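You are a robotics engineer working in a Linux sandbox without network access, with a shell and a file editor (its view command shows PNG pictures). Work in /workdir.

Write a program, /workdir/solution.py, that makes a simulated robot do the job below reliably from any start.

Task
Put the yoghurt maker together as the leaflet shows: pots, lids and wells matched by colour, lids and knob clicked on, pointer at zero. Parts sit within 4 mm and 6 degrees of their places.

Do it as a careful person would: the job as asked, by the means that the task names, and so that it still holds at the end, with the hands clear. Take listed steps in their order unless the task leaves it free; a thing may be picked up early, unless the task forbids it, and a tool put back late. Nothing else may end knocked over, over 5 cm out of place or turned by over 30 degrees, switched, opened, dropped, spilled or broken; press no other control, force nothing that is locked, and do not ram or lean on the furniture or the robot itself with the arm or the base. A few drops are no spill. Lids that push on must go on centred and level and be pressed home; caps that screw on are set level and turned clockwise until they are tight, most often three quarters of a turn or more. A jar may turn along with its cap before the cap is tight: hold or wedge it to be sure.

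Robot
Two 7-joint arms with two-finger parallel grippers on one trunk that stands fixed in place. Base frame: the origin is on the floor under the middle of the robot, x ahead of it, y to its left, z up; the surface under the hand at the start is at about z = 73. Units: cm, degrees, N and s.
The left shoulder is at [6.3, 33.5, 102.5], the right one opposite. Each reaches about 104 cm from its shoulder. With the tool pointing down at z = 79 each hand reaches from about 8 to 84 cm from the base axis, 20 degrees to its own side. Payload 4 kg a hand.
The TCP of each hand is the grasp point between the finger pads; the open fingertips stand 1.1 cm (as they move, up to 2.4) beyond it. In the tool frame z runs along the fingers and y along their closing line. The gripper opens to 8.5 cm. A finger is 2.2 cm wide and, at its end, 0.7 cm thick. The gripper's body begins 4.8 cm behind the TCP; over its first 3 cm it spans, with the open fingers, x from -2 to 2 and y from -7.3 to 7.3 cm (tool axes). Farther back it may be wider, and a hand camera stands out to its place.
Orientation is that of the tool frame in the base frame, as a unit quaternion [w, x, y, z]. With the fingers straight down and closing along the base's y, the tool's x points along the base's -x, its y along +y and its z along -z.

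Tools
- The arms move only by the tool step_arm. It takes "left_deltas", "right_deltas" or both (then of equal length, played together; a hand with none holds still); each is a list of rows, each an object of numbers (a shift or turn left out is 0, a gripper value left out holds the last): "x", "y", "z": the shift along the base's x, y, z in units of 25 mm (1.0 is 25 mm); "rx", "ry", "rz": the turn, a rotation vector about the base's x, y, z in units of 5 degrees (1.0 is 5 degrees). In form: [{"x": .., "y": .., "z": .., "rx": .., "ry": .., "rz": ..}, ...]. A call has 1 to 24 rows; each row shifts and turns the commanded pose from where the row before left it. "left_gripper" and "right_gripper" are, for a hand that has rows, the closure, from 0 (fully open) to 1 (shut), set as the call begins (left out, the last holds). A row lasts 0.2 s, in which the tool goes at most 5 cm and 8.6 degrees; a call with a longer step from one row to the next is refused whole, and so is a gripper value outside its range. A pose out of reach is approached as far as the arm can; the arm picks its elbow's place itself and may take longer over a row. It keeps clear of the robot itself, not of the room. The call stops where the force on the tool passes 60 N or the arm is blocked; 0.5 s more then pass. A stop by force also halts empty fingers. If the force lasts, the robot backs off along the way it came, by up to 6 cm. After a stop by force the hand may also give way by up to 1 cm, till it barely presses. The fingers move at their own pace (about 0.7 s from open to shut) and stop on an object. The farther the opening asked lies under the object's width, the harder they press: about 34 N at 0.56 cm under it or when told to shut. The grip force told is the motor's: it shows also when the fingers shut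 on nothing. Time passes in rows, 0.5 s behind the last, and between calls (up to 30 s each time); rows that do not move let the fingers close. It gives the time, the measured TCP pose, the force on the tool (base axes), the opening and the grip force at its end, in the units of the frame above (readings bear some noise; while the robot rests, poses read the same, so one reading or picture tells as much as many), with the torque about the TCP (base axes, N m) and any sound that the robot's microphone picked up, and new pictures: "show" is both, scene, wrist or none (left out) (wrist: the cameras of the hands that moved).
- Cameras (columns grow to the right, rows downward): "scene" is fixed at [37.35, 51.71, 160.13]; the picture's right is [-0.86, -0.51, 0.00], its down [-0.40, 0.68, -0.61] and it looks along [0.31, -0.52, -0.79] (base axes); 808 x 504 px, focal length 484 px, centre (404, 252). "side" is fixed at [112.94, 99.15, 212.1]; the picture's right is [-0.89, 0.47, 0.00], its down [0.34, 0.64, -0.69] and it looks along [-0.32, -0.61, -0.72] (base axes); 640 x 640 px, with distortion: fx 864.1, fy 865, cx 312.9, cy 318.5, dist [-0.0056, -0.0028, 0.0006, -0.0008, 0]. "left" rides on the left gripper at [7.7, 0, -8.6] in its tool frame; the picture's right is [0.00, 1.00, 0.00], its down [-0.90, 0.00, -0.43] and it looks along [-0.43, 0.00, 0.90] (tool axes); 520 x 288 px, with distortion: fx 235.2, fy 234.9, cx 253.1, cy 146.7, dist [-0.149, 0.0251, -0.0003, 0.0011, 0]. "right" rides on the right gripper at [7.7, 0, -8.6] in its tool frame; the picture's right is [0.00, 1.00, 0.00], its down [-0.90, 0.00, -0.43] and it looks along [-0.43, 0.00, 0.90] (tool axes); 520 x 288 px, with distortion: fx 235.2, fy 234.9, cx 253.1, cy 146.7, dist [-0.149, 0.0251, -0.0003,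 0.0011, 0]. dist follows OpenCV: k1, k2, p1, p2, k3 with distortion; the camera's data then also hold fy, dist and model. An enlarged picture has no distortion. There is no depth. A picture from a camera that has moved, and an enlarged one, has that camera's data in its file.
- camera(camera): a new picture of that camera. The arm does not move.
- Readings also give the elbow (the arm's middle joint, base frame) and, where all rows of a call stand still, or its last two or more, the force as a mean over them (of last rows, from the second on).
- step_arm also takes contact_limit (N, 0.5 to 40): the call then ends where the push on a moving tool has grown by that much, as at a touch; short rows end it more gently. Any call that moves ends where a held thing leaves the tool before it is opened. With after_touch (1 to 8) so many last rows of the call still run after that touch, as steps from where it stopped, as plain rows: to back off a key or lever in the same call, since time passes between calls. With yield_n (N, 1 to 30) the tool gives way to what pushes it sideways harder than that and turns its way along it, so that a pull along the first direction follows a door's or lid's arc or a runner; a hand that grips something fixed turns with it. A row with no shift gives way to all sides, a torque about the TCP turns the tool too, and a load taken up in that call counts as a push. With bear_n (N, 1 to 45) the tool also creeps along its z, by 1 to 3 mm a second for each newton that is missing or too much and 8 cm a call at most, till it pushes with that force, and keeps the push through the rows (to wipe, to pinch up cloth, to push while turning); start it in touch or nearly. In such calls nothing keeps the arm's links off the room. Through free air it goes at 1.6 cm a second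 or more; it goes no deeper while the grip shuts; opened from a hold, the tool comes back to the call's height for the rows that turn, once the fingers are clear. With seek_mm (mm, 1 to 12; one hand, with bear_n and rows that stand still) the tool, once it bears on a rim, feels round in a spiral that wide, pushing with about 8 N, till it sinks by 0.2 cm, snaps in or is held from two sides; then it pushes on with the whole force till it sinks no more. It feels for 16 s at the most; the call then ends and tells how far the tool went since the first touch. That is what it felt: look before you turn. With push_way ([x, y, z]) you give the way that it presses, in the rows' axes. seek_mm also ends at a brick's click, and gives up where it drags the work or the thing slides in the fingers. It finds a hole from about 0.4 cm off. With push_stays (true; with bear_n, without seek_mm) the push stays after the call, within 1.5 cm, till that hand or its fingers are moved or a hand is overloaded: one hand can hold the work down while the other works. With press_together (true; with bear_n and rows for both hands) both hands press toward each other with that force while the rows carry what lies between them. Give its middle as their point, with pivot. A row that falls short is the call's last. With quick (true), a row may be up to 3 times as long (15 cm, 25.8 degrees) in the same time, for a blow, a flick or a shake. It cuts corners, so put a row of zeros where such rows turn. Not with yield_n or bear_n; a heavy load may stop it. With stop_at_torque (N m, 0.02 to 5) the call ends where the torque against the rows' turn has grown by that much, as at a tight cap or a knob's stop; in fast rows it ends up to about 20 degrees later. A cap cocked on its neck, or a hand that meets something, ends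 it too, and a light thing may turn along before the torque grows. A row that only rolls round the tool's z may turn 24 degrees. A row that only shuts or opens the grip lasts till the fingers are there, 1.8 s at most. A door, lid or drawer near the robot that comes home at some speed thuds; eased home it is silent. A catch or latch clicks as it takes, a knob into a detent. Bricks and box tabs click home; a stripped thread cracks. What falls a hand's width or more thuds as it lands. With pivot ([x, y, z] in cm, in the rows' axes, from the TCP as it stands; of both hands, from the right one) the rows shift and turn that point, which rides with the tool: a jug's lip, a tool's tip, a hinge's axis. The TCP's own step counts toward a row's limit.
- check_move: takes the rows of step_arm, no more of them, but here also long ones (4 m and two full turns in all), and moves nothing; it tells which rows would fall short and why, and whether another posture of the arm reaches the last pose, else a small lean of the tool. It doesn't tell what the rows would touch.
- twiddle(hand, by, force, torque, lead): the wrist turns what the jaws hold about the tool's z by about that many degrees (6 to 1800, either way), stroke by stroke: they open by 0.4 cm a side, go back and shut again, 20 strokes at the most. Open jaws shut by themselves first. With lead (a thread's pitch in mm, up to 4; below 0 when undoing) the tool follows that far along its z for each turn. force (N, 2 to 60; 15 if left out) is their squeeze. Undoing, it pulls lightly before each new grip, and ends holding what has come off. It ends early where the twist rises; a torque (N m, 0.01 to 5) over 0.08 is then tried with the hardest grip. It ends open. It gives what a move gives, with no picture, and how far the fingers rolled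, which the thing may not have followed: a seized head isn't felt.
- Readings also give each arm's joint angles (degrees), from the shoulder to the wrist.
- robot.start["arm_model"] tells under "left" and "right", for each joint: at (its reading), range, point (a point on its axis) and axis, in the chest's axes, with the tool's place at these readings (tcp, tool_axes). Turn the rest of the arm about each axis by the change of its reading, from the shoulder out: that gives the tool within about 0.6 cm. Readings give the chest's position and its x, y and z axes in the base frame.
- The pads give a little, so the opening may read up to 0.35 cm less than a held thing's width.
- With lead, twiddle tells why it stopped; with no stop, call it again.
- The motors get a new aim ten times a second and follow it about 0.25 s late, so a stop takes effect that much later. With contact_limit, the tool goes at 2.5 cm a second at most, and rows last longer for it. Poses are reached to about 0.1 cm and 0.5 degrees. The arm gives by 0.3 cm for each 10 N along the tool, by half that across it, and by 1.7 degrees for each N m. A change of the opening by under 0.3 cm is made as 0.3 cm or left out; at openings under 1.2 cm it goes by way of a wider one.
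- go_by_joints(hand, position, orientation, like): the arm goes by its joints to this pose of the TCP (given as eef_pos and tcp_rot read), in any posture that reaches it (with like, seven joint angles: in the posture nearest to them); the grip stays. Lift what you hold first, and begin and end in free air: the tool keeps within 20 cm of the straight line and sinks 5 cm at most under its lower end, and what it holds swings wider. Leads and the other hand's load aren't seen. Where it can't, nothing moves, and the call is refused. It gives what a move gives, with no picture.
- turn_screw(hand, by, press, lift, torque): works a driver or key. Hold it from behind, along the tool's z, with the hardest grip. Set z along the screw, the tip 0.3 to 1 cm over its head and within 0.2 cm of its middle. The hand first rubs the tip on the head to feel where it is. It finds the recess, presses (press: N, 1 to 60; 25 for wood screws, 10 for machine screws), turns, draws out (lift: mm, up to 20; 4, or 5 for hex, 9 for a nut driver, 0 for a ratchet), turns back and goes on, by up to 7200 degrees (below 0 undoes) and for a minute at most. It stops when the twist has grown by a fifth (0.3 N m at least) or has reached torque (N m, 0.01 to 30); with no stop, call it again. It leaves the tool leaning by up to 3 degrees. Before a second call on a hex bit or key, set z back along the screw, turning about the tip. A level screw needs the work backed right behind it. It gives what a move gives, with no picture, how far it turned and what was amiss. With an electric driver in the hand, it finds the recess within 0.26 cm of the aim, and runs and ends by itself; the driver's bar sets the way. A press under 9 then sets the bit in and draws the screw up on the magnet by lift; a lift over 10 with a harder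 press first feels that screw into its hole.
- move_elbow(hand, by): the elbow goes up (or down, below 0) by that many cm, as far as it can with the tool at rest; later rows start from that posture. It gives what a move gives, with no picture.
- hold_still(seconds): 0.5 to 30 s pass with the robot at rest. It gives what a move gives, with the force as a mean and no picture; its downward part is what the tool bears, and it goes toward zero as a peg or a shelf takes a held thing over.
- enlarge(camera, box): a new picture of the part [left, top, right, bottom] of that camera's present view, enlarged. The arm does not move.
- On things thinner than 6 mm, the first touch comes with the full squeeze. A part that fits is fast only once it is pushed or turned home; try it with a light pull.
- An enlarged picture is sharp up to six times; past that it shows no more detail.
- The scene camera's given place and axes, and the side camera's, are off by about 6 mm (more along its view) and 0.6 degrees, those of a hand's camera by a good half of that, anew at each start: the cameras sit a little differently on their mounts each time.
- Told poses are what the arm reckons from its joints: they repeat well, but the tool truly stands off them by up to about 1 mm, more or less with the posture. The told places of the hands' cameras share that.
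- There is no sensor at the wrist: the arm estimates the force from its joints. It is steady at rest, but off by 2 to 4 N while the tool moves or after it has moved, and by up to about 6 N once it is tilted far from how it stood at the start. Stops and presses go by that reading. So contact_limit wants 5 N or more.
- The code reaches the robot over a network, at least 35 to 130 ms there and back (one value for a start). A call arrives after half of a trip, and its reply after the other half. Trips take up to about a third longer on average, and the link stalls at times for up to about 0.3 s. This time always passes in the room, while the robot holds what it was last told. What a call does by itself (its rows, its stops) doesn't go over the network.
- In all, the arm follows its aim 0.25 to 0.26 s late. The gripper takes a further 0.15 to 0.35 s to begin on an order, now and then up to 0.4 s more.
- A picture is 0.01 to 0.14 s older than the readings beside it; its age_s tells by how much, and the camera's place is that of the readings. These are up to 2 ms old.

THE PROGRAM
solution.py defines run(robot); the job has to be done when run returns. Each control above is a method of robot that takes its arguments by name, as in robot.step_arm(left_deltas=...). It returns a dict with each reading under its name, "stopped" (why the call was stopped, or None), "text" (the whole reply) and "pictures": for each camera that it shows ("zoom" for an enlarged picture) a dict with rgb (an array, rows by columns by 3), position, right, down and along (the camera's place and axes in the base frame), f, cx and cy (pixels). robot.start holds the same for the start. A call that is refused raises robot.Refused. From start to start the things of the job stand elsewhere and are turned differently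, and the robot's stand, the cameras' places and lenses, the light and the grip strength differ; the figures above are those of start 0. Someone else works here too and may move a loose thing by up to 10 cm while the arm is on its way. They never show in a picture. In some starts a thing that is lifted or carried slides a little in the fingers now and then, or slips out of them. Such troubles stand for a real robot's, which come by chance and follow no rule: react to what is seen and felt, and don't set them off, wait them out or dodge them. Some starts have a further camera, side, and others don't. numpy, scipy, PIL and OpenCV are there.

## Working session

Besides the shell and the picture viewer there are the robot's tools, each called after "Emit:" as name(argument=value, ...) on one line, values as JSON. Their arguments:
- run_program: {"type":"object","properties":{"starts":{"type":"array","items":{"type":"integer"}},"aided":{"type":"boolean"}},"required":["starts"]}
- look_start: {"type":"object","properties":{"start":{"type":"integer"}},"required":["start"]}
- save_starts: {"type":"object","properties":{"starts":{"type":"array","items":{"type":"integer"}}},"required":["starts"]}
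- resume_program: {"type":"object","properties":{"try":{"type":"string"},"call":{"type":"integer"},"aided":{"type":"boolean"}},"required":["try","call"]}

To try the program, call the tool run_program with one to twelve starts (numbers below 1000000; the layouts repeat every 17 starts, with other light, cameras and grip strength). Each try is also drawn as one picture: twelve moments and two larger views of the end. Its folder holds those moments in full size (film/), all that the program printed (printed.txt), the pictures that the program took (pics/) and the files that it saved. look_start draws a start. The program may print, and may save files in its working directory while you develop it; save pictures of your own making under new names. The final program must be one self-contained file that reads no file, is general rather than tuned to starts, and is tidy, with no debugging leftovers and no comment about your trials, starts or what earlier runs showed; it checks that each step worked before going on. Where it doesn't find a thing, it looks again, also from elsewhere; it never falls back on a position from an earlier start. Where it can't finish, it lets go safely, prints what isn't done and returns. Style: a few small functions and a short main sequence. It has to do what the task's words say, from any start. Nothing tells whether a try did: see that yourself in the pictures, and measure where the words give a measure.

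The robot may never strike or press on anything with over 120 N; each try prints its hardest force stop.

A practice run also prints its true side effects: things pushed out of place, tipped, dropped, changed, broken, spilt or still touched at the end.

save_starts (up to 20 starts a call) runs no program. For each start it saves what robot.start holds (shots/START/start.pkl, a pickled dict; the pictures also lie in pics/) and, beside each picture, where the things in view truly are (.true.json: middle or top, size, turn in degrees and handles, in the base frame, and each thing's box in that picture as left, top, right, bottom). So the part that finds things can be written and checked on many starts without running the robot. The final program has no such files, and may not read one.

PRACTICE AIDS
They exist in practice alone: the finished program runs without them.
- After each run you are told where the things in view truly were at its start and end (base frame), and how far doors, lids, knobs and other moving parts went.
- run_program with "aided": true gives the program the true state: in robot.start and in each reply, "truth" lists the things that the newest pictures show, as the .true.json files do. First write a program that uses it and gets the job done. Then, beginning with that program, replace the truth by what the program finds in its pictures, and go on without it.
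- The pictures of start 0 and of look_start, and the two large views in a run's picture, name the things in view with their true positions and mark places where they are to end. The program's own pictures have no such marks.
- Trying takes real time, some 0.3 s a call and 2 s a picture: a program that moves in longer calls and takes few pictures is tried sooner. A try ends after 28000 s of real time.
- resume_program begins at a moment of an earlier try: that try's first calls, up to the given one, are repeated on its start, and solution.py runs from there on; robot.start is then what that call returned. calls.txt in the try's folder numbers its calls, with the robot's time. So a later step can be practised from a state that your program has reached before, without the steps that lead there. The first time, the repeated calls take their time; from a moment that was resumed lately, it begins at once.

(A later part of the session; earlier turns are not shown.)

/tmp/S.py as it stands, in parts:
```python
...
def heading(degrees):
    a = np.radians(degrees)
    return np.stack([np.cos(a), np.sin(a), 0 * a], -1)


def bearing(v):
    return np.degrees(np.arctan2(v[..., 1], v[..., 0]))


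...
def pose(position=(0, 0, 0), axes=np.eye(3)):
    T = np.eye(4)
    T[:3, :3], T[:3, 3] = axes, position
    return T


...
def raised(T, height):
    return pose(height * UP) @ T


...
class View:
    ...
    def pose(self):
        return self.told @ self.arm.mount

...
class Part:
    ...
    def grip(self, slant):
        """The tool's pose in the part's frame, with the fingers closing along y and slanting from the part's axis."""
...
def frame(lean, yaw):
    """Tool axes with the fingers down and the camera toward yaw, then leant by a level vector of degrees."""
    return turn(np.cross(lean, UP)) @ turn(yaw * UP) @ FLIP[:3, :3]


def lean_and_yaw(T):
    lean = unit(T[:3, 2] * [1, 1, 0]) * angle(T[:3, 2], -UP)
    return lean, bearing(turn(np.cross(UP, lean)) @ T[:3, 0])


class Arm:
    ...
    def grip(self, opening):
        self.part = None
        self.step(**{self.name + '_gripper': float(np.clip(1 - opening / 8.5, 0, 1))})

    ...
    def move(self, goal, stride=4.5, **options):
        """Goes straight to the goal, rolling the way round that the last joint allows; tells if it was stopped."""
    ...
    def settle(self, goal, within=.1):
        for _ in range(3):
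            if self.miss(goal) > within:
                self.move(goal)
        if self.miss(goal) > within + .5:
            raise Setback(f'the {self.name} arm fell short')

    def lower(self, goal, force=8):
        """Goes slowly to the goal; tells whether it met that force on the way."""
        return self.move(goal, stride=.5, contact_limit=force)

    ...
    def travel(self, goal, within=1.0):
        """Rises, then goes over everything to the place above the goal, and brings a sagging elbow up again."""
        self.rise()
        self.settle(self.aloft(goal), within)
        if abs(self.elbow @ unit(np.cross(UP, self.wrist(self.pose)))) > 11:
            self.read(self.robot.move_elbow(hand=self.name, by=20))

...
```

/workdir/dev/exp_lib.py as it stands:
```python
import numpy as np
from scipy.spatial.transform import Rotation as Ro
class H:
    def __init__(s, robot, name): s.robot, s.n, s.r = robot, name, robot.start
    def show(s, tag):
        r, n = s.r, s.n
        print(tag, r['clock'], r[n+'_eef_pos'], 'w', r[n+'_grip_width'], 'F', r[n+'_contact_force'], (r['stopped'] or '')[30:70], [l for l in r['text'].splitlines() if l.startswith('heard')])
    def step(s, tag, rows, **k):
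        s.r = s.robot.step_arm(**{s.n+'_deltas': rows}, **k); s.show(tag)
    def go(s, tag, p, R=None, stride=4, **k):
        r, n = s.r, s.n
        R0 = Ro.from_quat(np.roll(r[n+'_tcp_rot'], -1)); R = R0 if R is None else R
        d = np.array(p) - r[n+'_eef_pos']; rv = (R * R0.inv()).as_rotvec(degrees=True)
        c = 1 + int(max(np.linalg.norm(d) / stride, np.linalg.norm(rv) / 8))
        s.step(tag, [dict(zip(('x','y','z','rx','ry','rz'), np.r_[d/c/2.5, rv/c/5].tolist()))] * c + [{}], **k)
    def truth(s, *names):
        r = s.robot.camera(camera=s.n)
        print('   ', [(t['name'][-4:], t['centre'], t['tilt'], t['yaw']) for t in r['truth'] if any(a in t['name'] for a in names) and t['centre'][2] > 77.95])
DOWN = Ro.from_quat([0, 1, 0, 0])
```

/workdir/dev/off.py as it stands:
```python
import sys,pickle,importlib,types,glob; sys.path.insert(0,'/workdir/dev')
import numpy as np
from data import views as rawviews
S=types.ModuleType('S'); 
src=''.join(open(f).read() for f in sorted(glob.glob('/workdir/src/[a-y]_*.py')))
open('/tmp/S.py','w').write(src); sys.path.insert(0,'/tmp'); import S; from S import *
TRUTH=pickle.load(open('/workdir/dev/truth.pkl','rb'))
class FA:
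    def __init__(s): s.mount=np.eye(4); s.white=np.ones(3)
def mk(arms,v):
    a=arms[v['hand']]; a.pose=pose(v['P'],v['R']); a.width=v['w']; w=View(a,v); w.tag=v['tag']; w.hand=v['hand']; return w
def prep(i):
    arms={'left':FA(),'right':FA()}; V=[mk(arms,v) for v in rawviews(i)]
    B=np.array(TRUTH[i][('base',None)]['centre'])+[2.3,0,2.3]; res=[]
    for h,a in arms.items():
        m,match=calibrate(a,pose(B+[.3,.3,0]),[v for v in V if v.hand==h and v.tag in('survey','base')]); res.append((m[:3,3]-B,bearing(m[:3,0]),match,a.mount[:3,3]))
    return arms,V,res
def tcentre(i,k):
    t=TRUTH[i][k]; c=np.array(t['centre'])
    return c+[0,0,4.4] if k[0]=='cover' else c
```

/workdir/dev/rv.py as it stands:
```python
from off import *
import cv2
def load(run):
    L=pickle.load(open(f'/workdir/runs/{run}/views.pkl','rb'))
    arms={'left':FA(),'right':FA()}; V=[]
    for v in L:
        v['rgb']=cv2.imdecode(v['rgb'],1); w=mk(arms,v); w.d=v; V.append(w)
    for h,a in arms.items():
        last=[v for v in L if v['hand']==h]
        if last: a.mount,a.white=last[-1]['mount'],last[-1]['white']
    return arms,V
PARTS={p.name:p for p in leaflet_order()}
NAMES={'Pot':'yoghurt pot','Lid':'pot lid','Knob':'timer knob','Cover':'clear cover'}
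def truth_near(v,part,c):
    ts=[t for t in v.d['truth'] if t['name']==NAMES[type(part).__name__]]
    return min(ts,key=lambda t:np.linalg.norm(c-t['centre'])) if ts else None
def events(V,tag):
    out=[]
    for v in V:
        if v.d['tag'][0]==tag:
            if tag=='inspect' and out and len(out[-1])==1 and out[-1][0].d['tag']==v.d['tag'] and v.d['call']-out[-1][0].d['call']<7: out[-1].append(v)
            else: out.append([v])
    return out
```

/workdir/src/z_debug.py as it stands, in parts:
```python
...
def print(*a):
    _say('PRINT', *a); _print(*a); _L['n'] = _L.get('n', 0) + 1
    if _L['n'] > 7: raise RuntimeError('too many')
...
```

Emit:
resume_program(try="015_start17", call=346, aided=true)

```text
start 17: the program ran to its end; ended at 642 s after 14 calls; force stops 0; side effects: none; picture: runs/017_start17/film.png
truly, at the start (base frame, cm): yoghurt pot middle [78.6, -34.9, 77.9], turned 106.0 degrees; yoghurt pot middle [67.9, -59.4, 75.7], turned -180.0 degrees; yoghurt pot middle [86.8, -31.1, 76.4], turned 29.0 degrees; yoghurt pot middle [66.5, -29.5, 77.9], turned -90.0 degrees; yoghurt pot middle [68.7, -38.1, 77.9], turned 146.0 degrees; yoghurt pot middle [80.9, -46.6, 77.9], turned -173.0 degrees; clear cover middle [61.7, 26.8, 79.7], turned -180.0 degrees; pot lid middle [59.4, 9.7, 75.2], turned -90.0 degrees; pot lid middle [58.0, -27.8, 75.2], turned -99.0 degrees; pot lid middle [58.2, -38.7, 75.2], turned -69.0 degrees; pot lid middle [68.3, 9.7, 75.2], turned -90.0 degrees; pot lid middle [77.2, 9.7, 75.2], turned -90.0 degrees; pot lid middle [55.4, -51.4, 75.2], turned -167.0 degrees; timer knob middle [48.8, -6.1, 75.4], turned -111.0 degrees; yoghurt maker base middle [66.1, -9.5, 76.7], turned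 -90.0 degrees; yoghurt maker board middle [65.0, -9.5, 73.7], turned -90.0 degrees
truly, at the end (base frame, cm): yoghurt pot middle [72.5, -1.4, 80.5], turned -177.0 degrees; yoghurt pot middle [72.4, -9.4, 80.5], turned -84.0 degrees; yoghurt pot middle [72.4, -17.4, 80.5], turned 80.0 degrees; yoghurt pot middle [66.5, -29.5, 77.9], turned -90.0 degrees; yoghurt pot middle [68.7, -38.1, 77.9], turned 146.0 degrees; yoghurt pot middle [80.9, -46.6, 77.9], turned -173.0 degrees; clear cover middle [61.7, 26.8, 79.7], turned -180.0 degrees; pot lid middle [72.5, -1.4, 83.5], turned -104.0 degrees; pot lid middle [72.4, -9.4, 83.5], turned 6.0 degrees; pot lid middle [72.4, -17.4, 83.5], turned -12.0 degrees; pot lid middle [68.3, 9.7, 75.2], turned -90.0 degrees; pot lid middle [77.2, 9.7, 75.2], turned -90.0 degrees; pot lid middle [55.4, -51.4, 75.2], turned -167.0 degrees; timer knob middle [48.8, -6.1, 75.4], turned -111.0 degrees; yoghurt maker base middle [66.1, -9.5, 76.7], turned -90.0 degrees; yoghurt maker board middle [65.0, -9.5, 73.7], turned -90.0 degrees
start 623.5 [63.1, 2.96, 95.97] w 8.52 F [0.2, -1.0, 1.6]  []
over 628.2 [71.59, -1.17, 92.24] w 8.52 F [0.7, -0.2, 0.2]  []
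over 629.5 [71.57, -1.23, 92.16] w 7.2 F [0.9, -0.9, 1.9]  []
    [(' pot', [72.4, -1.4, 80.5], 0, -178.0), (' pot', [72.4, -9.4, 80.5], 0, -84.0), (' pot', [72.4, -17.4, 80.5], 0, 80.0), (' lid', [72.4, -1.4, 83.5], 0, -105.0), (' lid', [72.4, -9.4, 83.5], 0, 6.0), (' lid', [72.4, -17.4, 83.5], 0, -12.0)]
down 632.1 [72.4, -1.44, 85.23] w 7.2 F [0.1, 0.3, 1.1]  []
grip 634.0 [72.43, -1.48, 85.28] w 5.69 F [0.3, 0.1, 0.6]  []
lift 635.4 [72.33, -1.44, 86.66] w 5.69 F [-0.2, -1.6, -3.4]  []
    [(' pot', [72.4, -1.4, 81.9], 0, -178.0), (' pot', [72.4, -9.4, 80.5], 0, -84.0), (' pot', [72.4, -17.4, 80.5], 0, 80.0), (' lid', [72.4, -1.4, 84.9], 0, -105.0), (' lid', [72.4, -9.4, 83.5], 0, 6.0), (' lid', [72.4, -17.4, 83.5], 0, -12.0)]
down 637.0 [72.4, -1.47, 85.29] w 5.69 F [0.3, -1.6, 0.0]  []
    [(' pot', [72.4, -1.4, 80.5], 0, -178.0), (' pot', [72.4, -9.4, 80.5], 0, -84.0), (' pot', [72.4, -17.4, 80.5], 0, 80.0), (' lid', [72.4, -1.4, 83.5], 0, -105.0), (' lid', [72.4, -9.4, 83.5], 0, 6.0), (' lid', [72.4, -17.4, 83.5], 0, -12.0)]
press 639.2 [72.43, -1.49, 85.17] w 5.69 F [0.1, -1.3, -0.3]  the force on the tool changed by as muc []
    [(' pot', [72.4, -1.4, 80.5], 0, -177.0), (' pot', [72.4, -9.4, 80.5], 0, -84.0), (' pot', [72.4, -17.4, 80.5], 0, 80.0), (' lid', [72.4, -1.4, 83.5], 0, -104.0), (' lid', [72.4, -9.4, 83.5], 0, 6.0), (' lid', [72.4, -17.4, 83.5], 0, -12.0)]
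open 640.6 [72.51, -1.42, 85.2] w 7.15 F [-0.3, -0.9, 0.4]  []
up 641.8 [72.35, -1.47, 91.86] w 7.15 F [1.5, -0.2, -0.6]  []
    [(' pot', [72.5, -1.4, 80.5], 0, -177.0), (' pot', [72.4, -9.4, 80.5], 0, -84.0), (' pot', [72.4, -17.4, 80.5], 0, 80.0), (' lid', [72.5, -1.4, 83.5], 0, -104.0), (' lid', [72.4, -9.4, 83.5], 0, 6.0), (' lid', [72.4, -17.4, 83.5], 0, -12.0)]
```

```bash
cd /workdir/dev; cat > t1.py <<'E'
from rv import *
for run in ['015_start17','015_start21','014_start3']:
    arms,V=load(run)
    print(run)
    for v in V:
        if v.d['tag'][1]=='knob':
            for t in v.d['truth']:
                if t['name']=='timer knob': print('  ',v.d['call'],v.d['tag'][0],t['centre'],t['tilt'],t['yaw'], np.round(v.d['P'],2), np.round(lean_and_yaw(pose(v.d['P'],v.d['R']))[1],1))
E
OMP_NUM_THREADS=1 python t1.py | cut -c1-200; grep -n "knob" -A1 ../runs/015_start21/log.txt | tail -22| cut -c1-170; grep -E "^(72[5-9]|730|74[5-9]|76[5-9]|770) " ../runs/015_start17/moves.txt
```

```text
015_start17
   711 inspect [48.8, -6.1, 75.4] 0 -111.0 [52.41 -0.99 90.26] -43.0
   714 inspect [48.8, -6.1, 75.4] 0 -111.0 [39.85 -5.98 89.2 ] -42.9
   719 pick [48.8, -6.1, 75.4] 0 -111.0 [48.64 -6.08 81.33] -15.2
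   722 gripped [48.8, -6.0, 75.5] 0 -111.0 [48.72 -5.91 77.23] -15.7
   725 check_grip [56.9, -17.0, 87.4] 0 -90.0 [ 56.85 -16.91  89.21] 5.0
   733 inspect [56.9, -17.0, 78.2] 0 -83.0 [ 54.54 -11.24  92.98] 18.0
   735 inspect [56.9, -17.0, 78.2] 0 -83.0 [ 52.75 -24.53  91.49] 18.2
   739 pick [56.9, -17.0, 78.2] 0 -83.0 [ 56.81 -16.85  84.08] 0.0
   742 gripped [56.9, -17.0, 78.2] 0 -84.0 [ 56.79 -16.89  80.  ] -0.1
   745 check_grip [57.0, -17.0, 87.4] 0 -94.0 [ 56.82 -16.87  89.18] -7.8
   753 inspect [56.9, -17.0, 78.2] 0 -98.0 [ 58.3  -22.98  92.93] 18.0
   755 inspect [56.9, -17.0, 78.2] 0 -98.0 [ 49.11 -13.31  91.43] 18.0
   759 pick [56.9, -17.0, 78.2] 0 -98.0 [ 56.73 -16.82  84.03] -0.6
   762 gripped [56.9, -17.0, 78.2] 0 -99.0 [ 56.89 -16.87  79.95] -0.5
   765 check_grip [57.0, -16.9, 87.5] 0 -91.0 [ 56.99 -16.86  89.3 ] 7.9
   775 inspect [56.9, -17.0, 78.1] 0 -91.0 [ 58.03 -22.94  92.72] 18.7
   778 inspect [56.9, -17.0, 78.1] 0 -91.0 [ 48.73 -13.39  91.23] 17.6
015_start21
   541 inspect [42.2, 13.2, 74.7] 40 -31.0 [44.57 18.61 89.38] -29.9
   543 inspect [42.2, 13.2, 74.7] 40 -31.0 [34.18  8.44 89.03] -29.4
   547 pick [42.2, 13.2, 74.7] 40 -31.0 [41.85 13.14 80.86] -14.6
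   550 gripped [42.2, 13.1, 74.7] 40 -30.0 [41.7  13.1  76.92] -14.6
   554 check_grip [49.6, -25.5, 87.6] 7 167.0 [ 48.49 -25.58  89.51] 180.0
   588 inspect [49.7, -25.6, 75.4] 0 168.0 [ 43.85 -18.66  89.14] 10.2
   590 inspect [49.7, -25.6, 75.4] 0 168.0 [ 48.18 -32.23  89.94] 9.7
   594 pick [49.7, -25.6, 75.4] 0 168.0 [ 49.84 -25.79  81.38] -75.3
   597 gripped [49.8, -25.5, 75.5] 0 167.0 [ 49.84 -25.67  77.27] -74.9
   600 check_grip [51.9, -2.2, 87.5] 0 -91.0 [52.06 -2.21 89.22] 27.4
   610 inspect [51.9, -2.0, 78.1] 0 -91.0 [54.99 -7.31 92.72] 34.3
   612 inspect [51.9, -2.0, 78.1] 0 -91.0 [43.2  -0.82 91.22] 34.1
014_start3
   400 inspect [34.5, 10.4, 75.4] 0 -87.0 [35.84 19.4  89.09] -39.2
   402 inspect [34.5, 10.4, 75.4] 0 -87.0 [30.07  6.01 90.31] -39.1
   408 pick [34.5, 10.4, 75.4] 0 -87.0 [34.46 10.44 81.1 ] 14.4
   414 check_grip [42.1, -1.9, 87.6] 0 -90.0 [41.97 -1.93 89.22] 11.5
   451 inspect [41.9, -2.0, 78.2] 0 -80.0 [45.09 -9.74 91.88] 41.0
   454 inspect [41.9, -2.0, 78.2] 0 -80.0 [34.44 -0.57 92.32] 41.1
   485 inspect [41.9, -2.0, 78.2] 0 -80.0 [ 40.73 -10.94  91.59] 41.2
   488 inspect [41.9, -2.0, 78.2] 0 -80.0 [37.33  2.13 93.1 ] 41.2
   494 pick [41.9, -2.0, 78.2] 0 -80.0 [41.9  -2.16 83.9 ] -0.2
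   500 check_grip [42.0, -2.1, 87.5] 0 -90.0 [41.93 -2.07 89.2 ] -9.4
   538 inspect [41.9, -2.0, 78.2] 0 -91.0 [45.37 -6.96 93.04] 41.0
   541 inspect [41.9, -2.0, 78.2] 0 -91.0 [34.35 -0.63 92.45] 41.2
   553 inspect [41.9, -2.0, 78.1] 0 -91.0 [43.79 -8.35 92.64] 41.2
   556 inspect [41.9, -2.0, 78.1] 0 -91.0 [34.61  2.21 91.74] 40.9
35-[197   362] inspect red pot at [71.3, -19.7, 77.9] err [0.14, -0.12, 0.0] tilt 0.0/0 seat  best 0.60 cpu 0.4
--
142:[543   971] inspect knob at [42.2, 13.0, 74.7] err [0.04, -0.21, -0.03] tilt 38.8/40 yawerr -0.2 seat  best 0.59 cpu 0.8
143:[543   971] plan knob left ASIDE lean [-1.0, 0.0] yaw -15 cpu 1.6
144:[551   987] pick knob at [42.2, 13.0, 74.7] err [0.01, -0.08, -0.03] tilt 38.8/40 yawerr -1.2 w 3.04 best 0.54 cpu 0.1
145:[554   994] check_grip knob prior at [49.5, -25.6, 87.4] err [-0.1, -0.08, -0.16] tilt 0.1/7 yawerr -0.2 | new at [47.6, -25.6, 88.0] err [-2.04, -0.08, 0.39] tilt 19
146:[554   994] set_aside knob RAISED Setback('the hand finds no room to put it') best 0.00
147:[554   994] PRINT knob: the hand finds no room to put it; looking again
148:[554   994] set_aside knob RAISED Setback('the hand finds no room to put it') best 0.00
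149:[554   994] set_aside knob RAISED Setback('the hand finds no room to put it') best 0.00
150:[554   994] set_aside knob RAISED Setback('the hand finds no room to put it') best 0.00
151-[556  1001]       left {'contact_limit': 8} [48.51, -25.67, 77.58] w 3.04 F [1.0, 1.0, -1.0] [] the force on the tool changed by as much
152:[586  1034] survey  knob ([49.8, -25.7, 75.4], 3); cover ([60.9, 47.0, 84.0], 0) best 0.62 cpu 5.7
153:[590  1045] inspect knob at [49.8, -25.7, 75.4] err [0.13, -0.12, 0.0] tilt 0.0/0 yawerr -0.5 seat  best 0.69 cpu 0.9
154:[590  1045] plan knob right direct lean [-0.0, 0.0] yaw -75 cpu 0.7
155:[598  1061] pick knob at [49.8, -25.7, 75.4] err [0.03, -0.21, -0.1] tilt 0.0/0 yawerr 0.5 w 2.96 best 0.62 cpu 0.1
156:[600  1064] check_grip knob prior at [52.1, -2.2, 87.3] err [0.19, 0.0, -0.15] tilt 0.2/0 yawerr 0.8 | new at [52.1, -2.2, 87.3] err [0.19, 0.0, -0.15] tilt 0.2/0 yaw
157-[603  1071]       right {'contact_limit': 8} [52.03, -2.02, 79.93] w 2.96 F [3.0, 4.0, -0.0] [] the force on the tool changed by as much
--
159:[606  1076] seat knob [-0.03, 0.15, -0.16] clicked True best 0.00 cpu 0.4
160:[612  1083] inspect knob at [52.1, -2.2, 78.1] err [0.16, -0.18, 0.04] tilt 0.0/0 yawerr 0.4 seat [-0.04, -0.06, 0.04] best 0.69 cpu 0.6
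161-[618  1092] inspect cover at [60.9, 46.9, 79.4] err [0.2, -0.15, -0.28] tilt 0.0/0 yawerr -0.5 seat  best 0.71 cpu 0.8
726 1250 ('seat', 'knob') right [56.83, -16.87, 82.94] J [31.4, 44.3, 24.1, 85.7, -20.6, 54.6, 4.3] n 14
727 1252 ('seat', 'knob') right [56.93, -16.91, 80.61] J [30.8, 46.4, 23.1, 86.6, -21.3, 51.7, 4.8] n 10
728 1254 ('seat', 'knob') right [57.13, -16.89, 80.04] J [30.4, 46.9, 22.6, 86.7, -21.4, 50.6, 5.0] n 5
729 1255 ('seat', 'knob') right [57.13, -16.89, 80.04] J [30.4, 46.9, 22.6, 86.7, -21.4, 50.6, 5.0] n 1
730 1257 ('seat', 'knob') right [57.18, -16.93, 88.9] J [31.4, 39.8, 24.5, 81.7, -17.5, 62.2, 1.9] n 5
746 1281 ('seat', 'knob') right [56.79, -16.85, 82.99] J [29.1, 43.9, 20.2, 85.5, -17.5, 54.1, -11.5] n 14
747 1283 ('seat', 'knob') right [56.84, -16.87, 80.58] J [28.5, 45.9, 19.2, 86.4, -18.0, 51.1, -10.5] n 10
748 1285 ('seat', 'knob') right [57.11, -16.93, 80.0] J [28.5, 46.5, 19.1, 86.5, -18.0, 50.0, -10.7] n 5
749 1286 ('seat', 'knob') right [57.11, -16.93, 80.0] J [28.5, 46.5, 19.1, 86.5, -18.0, 50.0, -10.7] n 1
766 1314 ('seat', 'knob') right [57.02, -16.9, 82.89] J [26.2, 43.5, 15.1, 85.3, -13.0, 53.1, 0.6] n 14
767 1315 ('seat', 'knob') right [56.95, -16.78, 82.99] J [26.3, 43.4, 15.1, 85.3, -13.0, 53.1, 0.5] n 2
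768 1317 ('seat', 'knob') right [56.94, -16.89, 80.55] J [25.9, 45.4, 14.4, 86.4, -13.4, 50.0, 0.9] n 10
769 1318 ('seat', 'knob') right [56.89, -16.91, 79.83] J [25.7, 46.1, 14.2, 86.8, -13.5, 48.9, 1.0] n 5
770 1320 ('seat', 'knob') right [56.9, -16.91, 79.83] J [25.7, 46.0, 14.1, 86.8, -13.5, 48.9, 1.0] n 1
```

```bash
cd /workdir; cat dev/exp_lib.py > solution.py; cat >> solution.py <<'E'
def run(robot):
    h = H(robot, 'right'); h.show = lambda tag: None
    def knob():
        t = [t for t in robot.camera(camera='right')['truth'] if 'knob' in t['name']][0]
        return t['centre'], t['tilt'], t['yaw']
    def st():
        r = h.r
        return f"{np.round(np.array(r['right_eef_pos']) - [56.9, -16.9, 79.85], 2).tolist()} F{np.round(r['right_contact_force']).astype(int).tolist()}" + (' SNAP' if 'snap' in r['text'] else '') + (' POP' if 'heard: pop' in r['text'] else '')
    for strat in 'ABC':
        for dx, dy in ((0, 0), (.15, 0), (-.15, 0), (0, .15), (0, -.15)):
            p = np.array([56.85 + dx, -16.9 + dy, 82.9])
            h.go('', [*h.r['right_eef_pos'][:2], 84.5], stride=1); h.go('', p); h.go('', p)
            k0 = knob(); out = [f'{strat} {dx} {dy} k0 {np.round(np.array(k0[0]) - h.r["right_eef_pos"], 1).tolist()} {k0[1:]}']
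            h.go('', p - [0, 0, 4.3], stride=.5, contact_limit=8); out.append(st())
            if strat == 'A':
                h.step('', [{}] * 5, bear_n=12, push_way=[0, 0, -1]); out.append(st())
                h.step('', [{}] * 5, bear_n=22, push_way=[0, 0, -1]); out.append(st())
            if strat == 'B':
                if h.r['right_eef_pos'][2] > 80.2: h.step('', [{}] * 4, bear_n=10, seek_mm=4, push_way=[0, 0, -1]); out.append(st())
                h.step('', [{}] * 5, bear_n=22, push_way=[0, 0, -1]); out.append(st())
            if strat == 'C':
                h.go('', np.array(h.r['right_eef_pos']) + [-.3, -.1, -2.6], stride=.2, contact_limit=23); out.append(st())
            k1 = knob(); out.append(f'z {k1[0][2]} tilt {k1[1]} dyaw {k1[2] - k0[2]}')
            print(' | '.join(out))
E
```

```text
(no output)
```

Emit:
resume_program(try="015_start17", call=726, aided=true)

```text
start 17: the program ran to its end; ended at 1458 s after 115 calls; force stops 0; side effects: yog base is still touched; picture: runs/018_start17/film.png
truly, at the start (base frame, cm): yoghurt pot middle [78.6, -34.9, 77.9], turned 106.0 degrees; yoghurt pot middle [67.9, -59.4, 75.7], turned -180.0 degrees; yoghurt pot middle [86.8, -31.1, 76.4], turned 29.0 degrees; yoghurt pot middle [66.5, -29.5, 77.9], turned -90.0 degrees; yoghurt pot middle [68.7, -38.1, 77.9], turned 146.0 degrees; yoghurt pot middle [80.9, -46.6, 77.9], turned -173.0 degrees; clear cover middle [61.7, 26.8, 79.7], turned -180.0 degrees; pot lid middle [59.4, 9.7, 75.2], turned -90.0 degrees; pot lid middle [58.0, -27.8, 75.2], turned -99.0 degrees; pot lid middle [58.2, -38.7, 75.2], turned -69.0 degrees; pot lid middle [68.3, 9.7, 75.2], turned -90.0 degrees; pot lid middle [77.2, 9.7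, 75.2], turned -90.0 degrees; pot lid middle [55.4, -51.4, 75.2], turned -167.0 degrees; timer knob middle [48.8, -6.1, 75.4], turned -111.0 degrees; yoghurt maker base middle [66.1, -9.5, 76.7], turned -90.0 degrees; yoghurt maker board middle [65.0, -9.5, 73.7], turned -90.0 degrees
truly, at the end (base frame, cm): yoghurt pot middle [72.5, -9.4, 80.5], turned -84.0 degrees; yoghurt pot middle [72.5, -17.5, 80.5], turned 80.0 degrees; yoghurt pot middle [63.5, -1.2, 81.0], turned -65.0 degrees; yoghurt pot middle [67.2, -36.9, 77.9], turned 156.0 degrees; yoghurt pot middle [87.4, -46.5, 75.7], turned 90.0 degrees; clear cover middle [61.7, 26.8, 79.7], turned -180.0 degrees; pot lid middle [72.5, -9.4, 83.5], turned 6.0 degrees; pot lid middle [72.5, -17.5, 83.5], turned -11.0 degrees; pot lid middle [63.9, -1.8, 84.1], turned -81.0 degrees; pot lid middle [64.7, -9.5, 79.6], turned -106.0 degrees; pot lid middle [55.4, -51.4, 75.2], turned -167.0 degrees; timer knob middle [46.6, -5.6, 74.5], turned -91.0 degrees; yoghurt maker board middle [65.0, -9.5, 73.7], turned -90.0 degrees; yoghurt maker base middle [66.1, -9.5, 76.7], turned -90.0 degrees; yoghurt maker leaflet middle [96.3, 5.8, 86.3], turned -90.0 degrees
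A 0 0 k0 [-10.2, 11.3, -8.3] (90, -91.0) | [-0.01, 0.01, 0.59] F[-2, 0, 3] | [-0.01, 0.02, 0.59] F[-6, 0, 13] | [-0.02, 0.02, 0.58] F[-7, 0, 22] | z 74.5 tilt 90 dyaw 0.0
A 0.15 0 k0 [-10.4, 11.3, -8.4] (90, -91.0) | [0.07, 0.04, 0.57] F[0, 0, 1] | [0.06, 0.04, 0.57] F[-4, -2, 13] | [0.06, 0.04, 0.56] F[-7, -3, 22] | z 74.5 tilt 90 dyaw 0.0
A -0.15 0 k0 [-10.2, 11.3, -8.4] (90, -91.0) | [-0.12, -0.04, 0.62] F[0, 0, 1] | [-0.13, -0.04, 0.61] F[-4, -2, 13] | [-0.14, -0.04, 0.6] F[-5, -3, 23] | z 74.5 tilt 90 dyaw 0.0
A 0 0.15 k0 [-10.2, 11.2, -8.5] (90, -91.0) | [0.04, 0.12, 0.59] F[0, 0, 0] | [0.04, 0.12, 0.59] F[-4, -1, 13] | [0.04, 0.12, 0.58] F[-7, -2, 22] | z 74.5 tilt 90 dyaw 0.0
A 0 -0.15 k0 [-10.3, 11.4, -8.4] (90, -91.0) | [0.05, -0.15, 0.59] F[-1, 0, 2] | [0.05, -0.15, 0.58] F[-4, -1, 12] | [0.05, -0.15, 0.57] F[-8, -2, 22] | z 74.5 tilt 90 dyaw 0.0
B 0 0 k0 [-10.2, 11.3, -8.4] (90, -91.0) | [0.01, 0.07, 0.59] F[-1, 2, 4] | [0.13, 0.2, 0.57] F[-4, -3, 10] | [0.14, 0.19, 0.56] F[-8, -4, 22] | z 74.5 tilt 90 dyaw 0.0
B 0.15 0 k0 [-10.4, 11.3, -8.4] (90, -91.0) | [0.11, -0.05, 0.59] F[0, -1, 1] | [0.17, -0.42, 0.57] F[2, 2, 9] | [0.17, -0.42, 0.56] F[-3, 0, 22] | z 74.5 tilt 90 dyaw 0.0
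B -0.15 0 k0 [-10.2, 11.3, -8.4] (90, -91.0) | [-0.17, -0.01, 0.6] F[-1, 2, 1] | [-0.01, 0.1, 0.56] F[-4, 1, 8] | [-0.01, 0.09, 0.56] F[-9, -1, 23] | z 74.5 tilt 90 dyaw 0.0
B 0 0.15 k0 [-10.3, 11.2, -8.4] (90, -91.0) | [-0.04, 0.18, 0.6] F[-1, 0, 2] | [-0.24, 0.89, 0.04] F[-1, 0, 1] | [-0.25, 0.89, 0.03] F[-9, -2, 23] | z 74.5 tilt 90 dyaw 0.0
B 0 -0.15 k0 [-10.2, 11.5, -8.4] (90, -91.0) | [-0.03, -0.15, 0.6] F[-1, -1, 1] | [0.01, -0.51, 0.59] F[2, 2, 8] | [0.01, -0.52, 0.57] F[-3, 0, 22] | z 74.5 tilt 90 dyaw 0.0
C 0 0 k0 [-10.2, 11.3, -8.5] (90, -91.0) | [-0.06, 0.02, 0.61] F[0, 0, 1] | [-0.08, 0.01, 0.61] F[0, 0, 2] | z 74.5 tilt 90 dyaw 0.0
C 0.15 0 k0 [-10.5, 11.3, -8.5] (90, -91.0) | [0.1, -0.05, 0.6] F[1, -1, 1] | [0.11, -0.04, 0.6] F[-1, 0, 3] | z 74.5 tilt 90 dyaw 0.0
C -0.15 0 k0 [-10.1, 11.3, -8.4] (90, -91.0) | [-0.23, -0.05, 0.59] F[0, -1, 0] | [-0.22, -0.05, 0.59] F[0, 0, 2] | z 74.5 tilt 90 dyaw 0.0
C 0 0.15 k0 [-10.3, 11.2, -8.5] (90, -91.0) | [-0.07, 0.18, 0.6] F[0, 0, 1] | [-0.06, 0.19, 0.6] F[-2, 2, 1] | z 74.5 tilt 90 dyaw 0.0
C 0 -0.15 k0 [-10.3, 11.4, -8.4] (90, -91.0) | [-0.09, -0.17, 0.62] F[0, 0, 2] | [-0.09, -0.17, 0.62] F[-1, -1, 1] | z 74.5 tilt 90 dyaw 0.0
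```

```bash
cd /workdir; cat src/[a-d]_*.py > solution.py; cat >> solution.py <<'E'
def run(robot):
    arm, left = Arm(robot, 'right'), Arm(robot, 'left')
    left.travel(left.home, 3)
    T = {t['name']: t for t in robot.start['truth']}
    B = np.array(T['yoghurt maker base']['centre']); shaft = np.array([B[0] - 9.2, B[1] - 7.5, 78.1])
    c = np.array(T['timer knob']['centre'])
    out = bearing(shaft - arm.shoulder)
    R = frame(0 * UP, out)
    arm.travel(pose(c + 1.8 * UP, frame(0 * UP, bearing(c - arm.shoulder))), .2); arm.grip(4.4)
    arm.settle(pose(c + 1.8 * UP, frame(0 * UP, bearing(c - arm.shoulder)))); arm.grip(0)
    arm.travel(pose(shaft + 12 * UP, R), .2)
    last = {}
    step0 = arm.read
    def read(r): step0(r); last['r'] = r
    arm.read = read
    def knob():
        t = [t for t in robot.camera(camera='right')['truth'] if 'knob' in t['name']][0]
        return np.array(t['centre']), t['tilt'], t['yaw']
    def st():
        r = last['r']
        return f"{np.round(arm.pose[:3, 3] - tool, 2).tolist()} F{np.round(r['right_contact_force']).astype(int).tolist()}" + (' SNAP' if 'snap' in arm.heard else '') + (' POP' if 'pop' in arm.heard else '')
    for strat in 'ABC':
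        for dx, dy in ((0, 0), (.15, 0), (-.15, 0), (0, .15), (0, -.15)):
            arm.move(pose([*arm.pose[:2, 3], 84.5], R), stride=1)
            k0 = knob(); tool = shaft + arm.pose[:3, 3] - k0[0]
            if np.linalg.norm(arm.pose[:3, 3] - k0[0]) > 4: print('lost'); return
            p = pose(tool + [dx, dy, 3], R); arm.settle(p)
            o = [f'{strat} {dx} {dy} {np.round(k0[0] - shaft, 1)[2]} {k0[1]}']
            arm.lower(raised(p, -4.3)); o.append(st())
            if strat == 'A':
                arm.step([{}] * 5, bear_n=12, push_way=[0, 0, -1]); o.append(st())
                arm.step([{}] * 5, bear_n=22, push_way=[0, 0, -1]); o.append(st())
            if strat == 'B':
                if arm.pose[2, 3] - tool[2] > .35: arm.step([{}] * 4, bear_n=10, seek_mm=4, push_way=[0, 0, -1]); o.append(st())
                arm.step([{}] * 5, bear_n=22, push_way=[0, 0, -1]); o.append(st())
            if strat == 'C':
                arm.move(pose(-.35 * heading(out) - 2.6 * UP) @ arm.pose, stride=.2, contact_limit=23); o.append(st())
            k1 = knob(); o.append(f'z {k1[0][2]} t {k1[1]} dyaw {k1[2] - k0[2]}')
            print(' | '.join(o).replace(', ', ' '))
E
```

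```text
(no output)
```

Emit:
run_program(starts=[17,3], aided=true)

```text
start 17: the program ran to its end; ended at 155 s after 121 calls; force stops 0; side effects: yog knob is still touched; picture: runs/019_start17/film.png
truly, at the start (base frame, cm): yoghurt pot middle [78.6, -34.9, 77.9], turned 106.0 degrees; yoghurt pot middle [67.9, -59.4, 75.7], turned -180.0 degrees; yoghurt pot middle [86.8, -31.1, 76.4], turned 29.0 degrees; yoghurt pot middle [66.5, -29.5, 77.9], turned -90.0 degrees; yoghurt pot middle [68.7, -38.1, 77.9], turned 146.0 degrees; yoghurt pot middle [80.9, -46.6, 77.9], turned -173.0 degrees; clear cover middle [61.7, 26.8, 79.7], turned -180.0 degrees; pot lid middle [59.4, 9.7, 75.2], turned -90.0 degrees; pot lid middle [58.0, -27.8, 75.2], turned -99.0 degrees; pot lid middle [58.2, -38.7, 75.2], turned -69.0 degrees; pot lid middle [68.3, 9.7, 75.2], turned -90.0 degrees; pot lid middle [77.2, 9.7, 75.2], turned -90.0 degrees; pot lid middle [55.4, -51.4, 75.2], turned -167.0 degrees; timer knob middle [48.8, -6.1, 75.4], turned -111.0 degrees; yoghurt maker base middle [66.1, -9.5, 76.7], turned -90.0 degrees; yoghurt maker board middle [65.0, -9.5, 73.7], turned -90.0 degrees
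truly, at the end (base frame, cm): yoghurt pot middle [78.6, -34.9, 77.9], turned 106.0 degrees; yoghurt pot middle [67.9, -59.4, 75.7], turned -180.0 degrees; yoghurt pot middle [86.8, -31.1, 76.4], turned 29.0 degrees; yoghurt pot middle [66.5, -29.5, 77.9], turned -90.0 degrees; yoghurt pot middle [68.7, -38.1, 77.9], turned 146.0 degrees; yoghurt pot middle [80.9, -46.6, 77.9], turned -173.0 degrees; clear cover middle [61.7, 26.8, 79.7], turned -180.0 degrees; pot lid middle [59.4, 9.7, 75.2], turned -90.0 degrees; pot lid middle [58.0, -27.8, 75.2], turned -99.0 degrees; pot lid middle [58.2, -38.7, 75.2], turned -69.0 degrees; pot lid middle [68.3, 9.7, 75.2], turned -90.0 degrees; pot lid middle [77.2, 9.7, 75.2], turned -90.0 degrees; pot lid middle [55.4, -51.4, 75.2], turned -167.0 degrees; timer knob middle [56.6, -17.5, 78.1], turned -129.0 degrees; yoghurt maker base middle [65.9, -10.1, 76.7], turned -90.0 degrees; yoghurt maker board middle [65.0, -9.5, 73.7], turned -90.0 degrees
A 0 0 4.7 1 | [0.0 0.02 0.17] F[-1 0 2] | [0.01 0.02 0.13] F[-5 -1 12] | [-0.03 0.04 0.01] F[-8 -1 22] SNAP | z 78.1 t 0 dyaw 0.0
A 0.15 0 3.0 8 | [0.09 0.0 -0.04] F[-5 -2 -1] | [0.09 0.01 -0.04] F[-10 -4 11] | [0.1 0.01 -0.05] F[-14 -6 21] | z 78.1 t 0 dyaw -2.0
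A -0.15 0 3.3 8 | [-0.52 -0.35 0.0] F[-3 -1 -5] | [-0.51 -0.36 0.0] F[-8 -3 4] | [-0.51 -0.36 -0.01] F[-12 -5 15] | z 78.1 t 0 dyaw 0.0
A 0 0.15 3.4 8 | [-0.07 0.11 -0.03] F[-2 -2 -5] | [-0.07 0.1 -0.03] F[-9 -5 5] | [-0.06 0.11 -0.04] F[-12 -6 15] | z 78.1 t 0 dyaw 0.0
A 0 -0.15 3.5 9 | [-0.31 -0.39 -0.03] F[-1 -1 -4] | [-0.3 -0.39 -0.03] F[-5 -3 6] | [-0.3 -0.39 -0.04] F[-8 -4 14] | z 78.1 t 0 dyaw 1.0
B 0 0 3.4 9 | [-0.06 -0.0 -0.08] F[-2 0 -5] | [-0.06 -0.0 -0.09] F[-9 -5 15] | z 78.1 t 0 dyaw 1.0
B 0.15 0 3.4 9 | [-0.11 -0.26 -0.02] F[-3 -1 -5] | [-0.11 -0.26 -0.02] F[-10 -6 15] | z 78.1 t 0 dyaw 0.0
B -0.15 0 3.3 8 | [-0.35 -0.27 0.01] F[-2 -2 -5] | [-0.35 -0.27 0.0] F[-10 -5 15] | z 78.1 t 0 dyaw 1.0
B 0 0.15 3.4 9 | [-0.02 0.21 0.01] F[-3 -1 -4] | [-0.01 0.21 0.0] F[-9 -4 16] | z 78.1 t 0 dyaw 0.0
B 0 -0.15 3.2 8 | [-0.22 -0.39 -0.02] F[-3 -2 -4] | [-0.22 -0.39 -0.02] F[-10 -6 15] | z 78.1 t 0 dyaw 1.0
C 0 0 3.2 9 | [-0.11 0.14 -0.07] F[-3 -2 -4] | [-0.1 0.13 -0.07] F[-3 -4 -4] | z 78.1 t 0 dyaw 1.0
C 0.15 0 4.2 11 | [0.09 0.12 -0.01] F[-3 -1 -4] | [0.08 0.12 -0.01] F[-4 -3 -2] | z 78.1 t 0 dyaw -1.0
C -0.15 0 4.1 10 | [-0.45 -0.16 -0.03] F[-3 -1 -3] | [-0.45 -0.16 -0.03] F[-4 0 -4] | z 78.1 t 0 dyaw 0.0
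C 0 0.15 4.1 10 | [-0.15 0.22 0.06] F[-3 -1 -4] | [-0.16 0.24 0.06] F[-2 -1 -3] | z 78.1 t 0 dyaw 0.0
C 0 -0.15 4.0 10 | [-0.3 -0.47 0.04] F[-2 -1 -3] | [-0.3 -0.47 0.04] F[-4 -2 -4] | z 78.1 t 0 dyaw 0.0

start 3: the program ran to its end; ended at 149 s after 119 calls; force stops 0; side effects: yog knob is still touched; picture: runs/019_start3/film.png
truly, at the start (base frame, cm): yoghurt pot middle [60.5, -23.0, 77.9], turned -90.0 degrees; yoghurt pot middle [50.6, -35.6, 77.9], turned 93.0 degrees; yoghurt pot middle [60.5, -14.5, 77.9], turned -90.0 degrees; yoghurt pot middle [51.5, -14.5, 77.9], turned -90.0 degrees; yoghurt pot middle [51.5, -23.0, 77.9], turned -90.0 degrees; yoghurt pot middle [60.7, -34.8, 77.9], turned -143.0 degrees; clear cover middle [54.3, 48.3, 79.7], turned 106.0 degrees; pot lid middle [44.4, 24.7, 75.2], turned -90.0 degrees; pot lid middle [39.5, -13.7, 75.2], turned 50.0 degrees; pot lid middle [36.9, -23.8, 75.2], turned 33.0 degrees; pot lid middle [53.3, 24.7, 75.2], turned -90.0 degrees; pot lid middle [62.2, 24.7, 75.2], turned -90.0 degrees; pot lid middle [39.1, -33.4, 75.2], turned -46.0 degrees; timer knob middle [34.5, 10.4, 75.4], turned -87.0 degrees; yoghurt maker base middle [51.1, 5.5, 76.7], turned -90.0 degrees; yoghurt maker board middle [50.0, 5.5, 73.7], turned -90.0 degrees
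truly, at the end (base frame, cm): yoghurt pot middle [60.5, -23.0, 77.9], turned -90.0 degrees; yoghurt pot middle [50.6, -35.6, 77.9], turned 93.0 degrees; yoghurt pot middle [60.5, -14.5, 77.9], turned -90.0 degrees; yoghurt pot middle [51.5, -14.5, 77.9], turned -90.0 degrees; yoghurt pot middle [51.5, -23.0, 77.9], turned -90.0 degrees; yoghurt pot middle [60.7, -34.8, 77.9], turned -143.0 degrees; clear cover middle [54.3, 48.3, 79.7], turned 106.0 degrees; pot lid middle [44.4, 24.7, 75.2], turned -90.0 degrees; pot lid middle [39.5, -13.7, 75.2], turned 50.0 degrees; pot lid middle [36.9, -23.8, 75.2], turned 33.0 degrees; pot lid middle [53.3, 24.7, 75.2], turned -90.0 degrees; pot lid middle [62.2, 24.7, 75.2], turned -90.0 degrees; pot lid middle [39.1, -33.4, 75.2], turned -46.0 degrees; timer knob middle [41.6, -2.4, 78.1], turned -106.0 degrees; yoghurt maker base middle [50.8, 5.1, 76.7], turned -90.0 degrees; yoghurt maker board middle [50.0, 5.5, 73.7], turned -90.0 degrees
A 0 0 4.7 0 | [0.0 0.04 0.11] F[-1 0 2] | [0.0 0.04 0.09] F[-3 -3 14] | [-0.01 0.02 -0.03] F[-5 -5 22] SNAP | z 78.1 t 0 dyaw 0.0
A 0.15 0 3.2 7 | [0.06 -0.13 -0.07] F[-3 -2 0] | [0.06 -0.13 -0.07] F[-8 -6 12] | [0.06 -0.13 -0.08] F[-10 -8 22] | z 78.1 t 0 dyaw -2.0
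A -0.15 0 3.6 8 | [-0.63 -0.26 0.0] F[-4 -2 -4] | [-0.62 -0.26 0.0] F[-6 -4 4] | [-0.62 -0.26 0.0] F[-9 -6 15] | z 78.1 t 0 dyaw 0.0
A 0 0.15 3.6 8 | [-0.07 0.11 -0.06] F[-3 -2 -6] | [-0.07 0.1 -0.07] F[-7 -5 5] | [-0.07 0.1 -0.08] F[-9 -7 15] | z 78.1 t 0 dyaw 0.0
A 0 -0.15 3.5 8 | [-0.26 -0.37 0.02] F[-4 -1 -4] | [-0.25 -0.38 0.01] F[-9 -4 4] | [-0.24 -0.38 0.01] F[-11 -8 17] | z 78.1 t 0 dyaw 1.0
B 0 0 3.5 8 | [-0.04 0.07 0.02] F[-4 -2 -4] | [-0.04 0.06 0.02] F[-10 -7 15] | z 78.1 t 0 dyaw 1.0
B 0.15 0 3.6 8 | [-0.12 -0.17 0.01] F[-3 -2 -3] | [-0.1 -0.17 0.0] F[-9 -6 14] | z 78.1 t 0 dyaw 1.0
B -0.15 0 3.4 8 | [-0.49 -0.24 -0.09] F[-4 -1 -4] | [-0.48 -0.26 -0.1] F[-10 -6 15] | z 78.1 t 0 dyaw 1.0
B 0 0.15 3.4 8 | [-0.06 0.19 -0.04] F[-3 -1 -5] | [-0.04 0.18 -0.04] F[-9 -6 14] | z 78.1 t 0 dyaw 0.0
B 0 -0.15 3.3 7 | [-0.38 -0.43 -0.05] F[-4 -1 -4] | [-0.37 -0.44 -0.06] F[-9 -6 15] | z 78.1 t 0 dyaw -1.0
C 0 0 3.3 7 | [-0.1 0.03 -0.06] F[-4 -1 -4] | [-0.08 0.03 -0.07] F[-4 0 -3] | z 78.1 t 0 dyaw 1.0
C 0.15 0 4.2 9 | [0.06 0.14 0.01] F[-3 -2 -5] | [0.08 0.13 0.0] F[-3 -2 -3] | z 78.1 t 0 dyaw 0.0
C -0.15 0 4.0 9 | [-0.53 -0.38 -0.02] F[-3 -1 -3] | [-0.5 -0.4 -0.02] F[-2 -1 -4] | z 78.1 t 0 dyaw 0.0
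C 0 0.15 4.0 9 | [0.0 0.15 -0.02] F[-4 -1 -3] | [0.01 0.14 -0.02] F[-4 -2 -4] | z 78.1 t 0 dyaw 0.0
C 0 -0.15 3.9 8 | [-0.3 -0.36 0.11] F[-3 -3 -5] | [-0.27 -0.4 -0.04] F[-5 -3 -3] | z 78.1 t 0 dyaw 0.0
```

```bash
cd /workdir; python - <<'E'
s=open('solution.py').read()
a=s.index("    for strat in 'ABC':")
s=s[:a]+'''    for strat in 'AB':
        for dx, dy in ((0, 0), (.15, 0), (-.15, 0), (0, .15), (0, -.15), (.3, 0), (-.3, 0), (0, .3), (0, -.3)):
            arm.move(pose([*arm.pose[:2, 3], 84.5], R), stride=1)
            k0 = knob(); tool = shaft + arm.pose[:3, 3] - k0[0]
            if np.linalg.norm(arm.pose[:3, 3] - k0[0]) > 4 or k0[1] > 5: print('lost'); return
            p = pose(tool + [dx, dy, 3], R); arm.settle(p)
            o = [f'{strat} {dx} {dy}']
            arm.lower(raised(p, -4.3)); o.append(st())
            if arm.pose[2, 3] - tool[2] > .35:
                if strat == 'A': arm.step([{}] * 5, bear_n=12, push_way=[0, 0, -1])
                if strat == 'B': arm.step([{}] * 4, bear_n=9, seek_mm=4, push_way=[0, 0, -1])
                o.append(st())
            k1 = knob(); o.append(f'z {k1[0][2]} t {k1[1]} dyaw {k1[2] - k0[2]}')
            print(' | '.join(o).replace(', ', ' '))
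'''
open('solution.py','w').write(s)
E
```

```text
(no output)
```

Emit:
run_program(starts=[17], aided=true)

```text
start 17: the program ran to its end; ended at 181 s after 114 calls; force stops 0; side effects: yog knob is still touched; picture: runs/020_start17/film.png
truly, at the start (base frame, cm): yoghurt pot middle [78.6, -34.9, 77.9], turned 106.0 degrees; yoghurt pot middle [67.9, -59.4, 75.7], turned -180.0 degrees; yoghurt pot middle [86.8, -31.1, 76.4], turned 29.0 degrees; yoghurt pot middle [66.5, -29.5, 77.9], turned -90.0 degrees; yoghurt pot middle [68.7, -38.1, 77.9], turned 146.0 degrees; yoghurt pot middle [80.9, -46.6, 77.9], turned -173.0 degrees; clear cover middle [61.7, 26.8, 79.7], turned -180.0 degrees; pot lid middle [59.4, 9.7, 75.2], turned -90.0 degrees; pot lid middle [58.0, -27.8, 75.2], turned -99.0 degrees; pot lid middle [58.2, -38.7, 75.2], turned -69.0 degrees; pot lid middle [68.3, 9.7, 75.2], turned -90.0 degrees; pot lid middle [77.2, 9.7, 75.2], turned -90.0 degrees; pot lid middle [55.4, -51.4, 75.2], turned -167.0 degrees; timer knob middle [48.8, -6.1, 75.4], turned -111.0 degrees; yoghurt maker base middle [66.1, -9.5, 76.7], turned -90.0 degrees; yoghurt maker board middle [65.0, -9.5, 73.7], turned -90.0 degrees
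truly, at the end (base frame, cm): yoghurt pot middle [78.6, -34.9, 77.9], turned 106.0 degrees; yoghurt pot middle [67.9, -59.4, 75.7], turned -180.0 degrees; yoghurt pot middle [86.8, -31.1, 76.4], turned 29.0 degrees; yoghurt pot middle [66.5, -29.5, 77.9], turned -90.0 degrees; yoghurt pot middle [68.7, -38.1, 77.9], turned 146.0 degrees; yoghurt pot middle [80.9, -46.6, 77.9], turned -173.0 degrees; clear cover middle [61.7, 26.8, 79.7], turned -180.0 degrees; pot lid middle [59.4, 9.7, 75.2], turned -90.0 degrees; pot lid middle [58.0, -27.8, 75.2], turned -99.0 degrees; pot lid middle [58.2, -38.7, 75.2], turned -69.0 degrees; pot lid middle [68.3, 9.7, 75.2], turned -90.0 degrees; pot lid middle [77.2, 9.7, 75.2], turned -90.0 degrees; pot lid middle [55.4, -51.4, 75.2], turned -167.0 degrees; timer knob middle [56.5, -16.9, 78.2], turned -130.0 degrees; yoghurt maker base middle [65.7, -9.5, 76.7], turned -91.0 degrees; yoghurt maker board middle [65.0, -9.5, 73.7], turned -90.0 degrees
A 0 0 | [0.02 -0.01 0.08] F[-2 0 3] | z 78.2 t 0 dyaw 0.0
A 0.15 0 | [0.07 -0.03 0.67] F[-1 -1 3] | [0.08 -0.04 0.68] F[-5 -1 13] | z 78.8 t 0 dyaw 0.0
A -0.15 0 | [-0.04 0.03 0.04] F[1 -1 4] | z 78.2 t 0 dyaw 0.0
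A 0 0.15 | [-0.01 0.09 0.76] F[0 0 2] | [0.0 0.09 0.76] F[-3 -1 12] | z 78.9 t 0 dyaw 0.0
A 0 -0.15 | [0.03 -0.1 0.73] F[-2 0 2] | [0.02 -0.04 0.11] F[-3 2 1] | z 78.2 t 1 dyaw 0.0
A 0.3 0 | [0.26 0.05 0.93] F[-1 -1 2] | [0.25 0.05 0.93] F[-4 -2 13] | z 79.0 t 1 dyaw 0.0
A -0.3 0 | [-0.22 0.02 0.82] F[0 1 1] | [-0.11 0.01 0.03] F[-1 0 12] | z 78.2 t 1 dyaw 0.0
A 0 0.3 | [-0.04 0.23 0.88] F[-1 -1 2] | [-0.03 0.23 0.87] F[-6 -3 12] | z 79.0 t 0 dyaw 0.0
A 0 -0.3 | [0.03 -0.22 0.93] F[-1 0 1] | [0.03 -0.17 0.88] F[-5 1 11] | z 79.0 t 0 dyaw 0.0
B 0 0 | [0.01 0.03 0.84] F[0 0 1] | [-0.18 -0.02 0.1] F[0 0 2] | z 78.2 t 1 dyaw -1.0
B 0.15 0 | [0.11 0.03 0.76] F[-1 -1 3] | [-0.1 -0.07 0.07] F[0 0 2] | z 78.2 t 4 dyaw 0.0
B -0.15 0 | [-0.06 -0.06 0.11] F[-1 0 3] | z 78.2 t 5 dyaw 0.0
B 0 0.15 | [-0.06 0.12 0.73] F[-1 0 0] | [-0.22 0.03 0.12] F[-2 0 5] | z 78.2 t 4 dyaw 0.0
B 0 -0.15 | [0.01 -0.1 0.86] F[0 0 0] | [-0.19 -0.01 0.13] F[-1 2 4] | z 78.2 t 5 dyaw -1.0
B 0.3 0 | [0.23 -0.01 0.83] F[0 0 1] | [-0.35 0.2 0.04] F[-1 -1 3] | z 78.2 t 4 dyaw 0.0
B -0.3 0 | [-0.26 0.04 0.69] F[1 1 3] | [-0.25 0.15 0.09] F[0 0 3] | z 78.2 t 5 dyaw -1.0
B 0 0.3 | [-0.05 0.31 0.9] F[1 0 0] | [-0.45 0.05 0.09] F[0 -1 4] | z 78.2 t 3 dyaw -1.0
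B 0 -0.3 | [0.01 -0.33 0.99] F[-3 0 1] | [-0.52 0.14 0.12] F[0 -1 3] | z 78.2 t 3 dyaw 0.0
```

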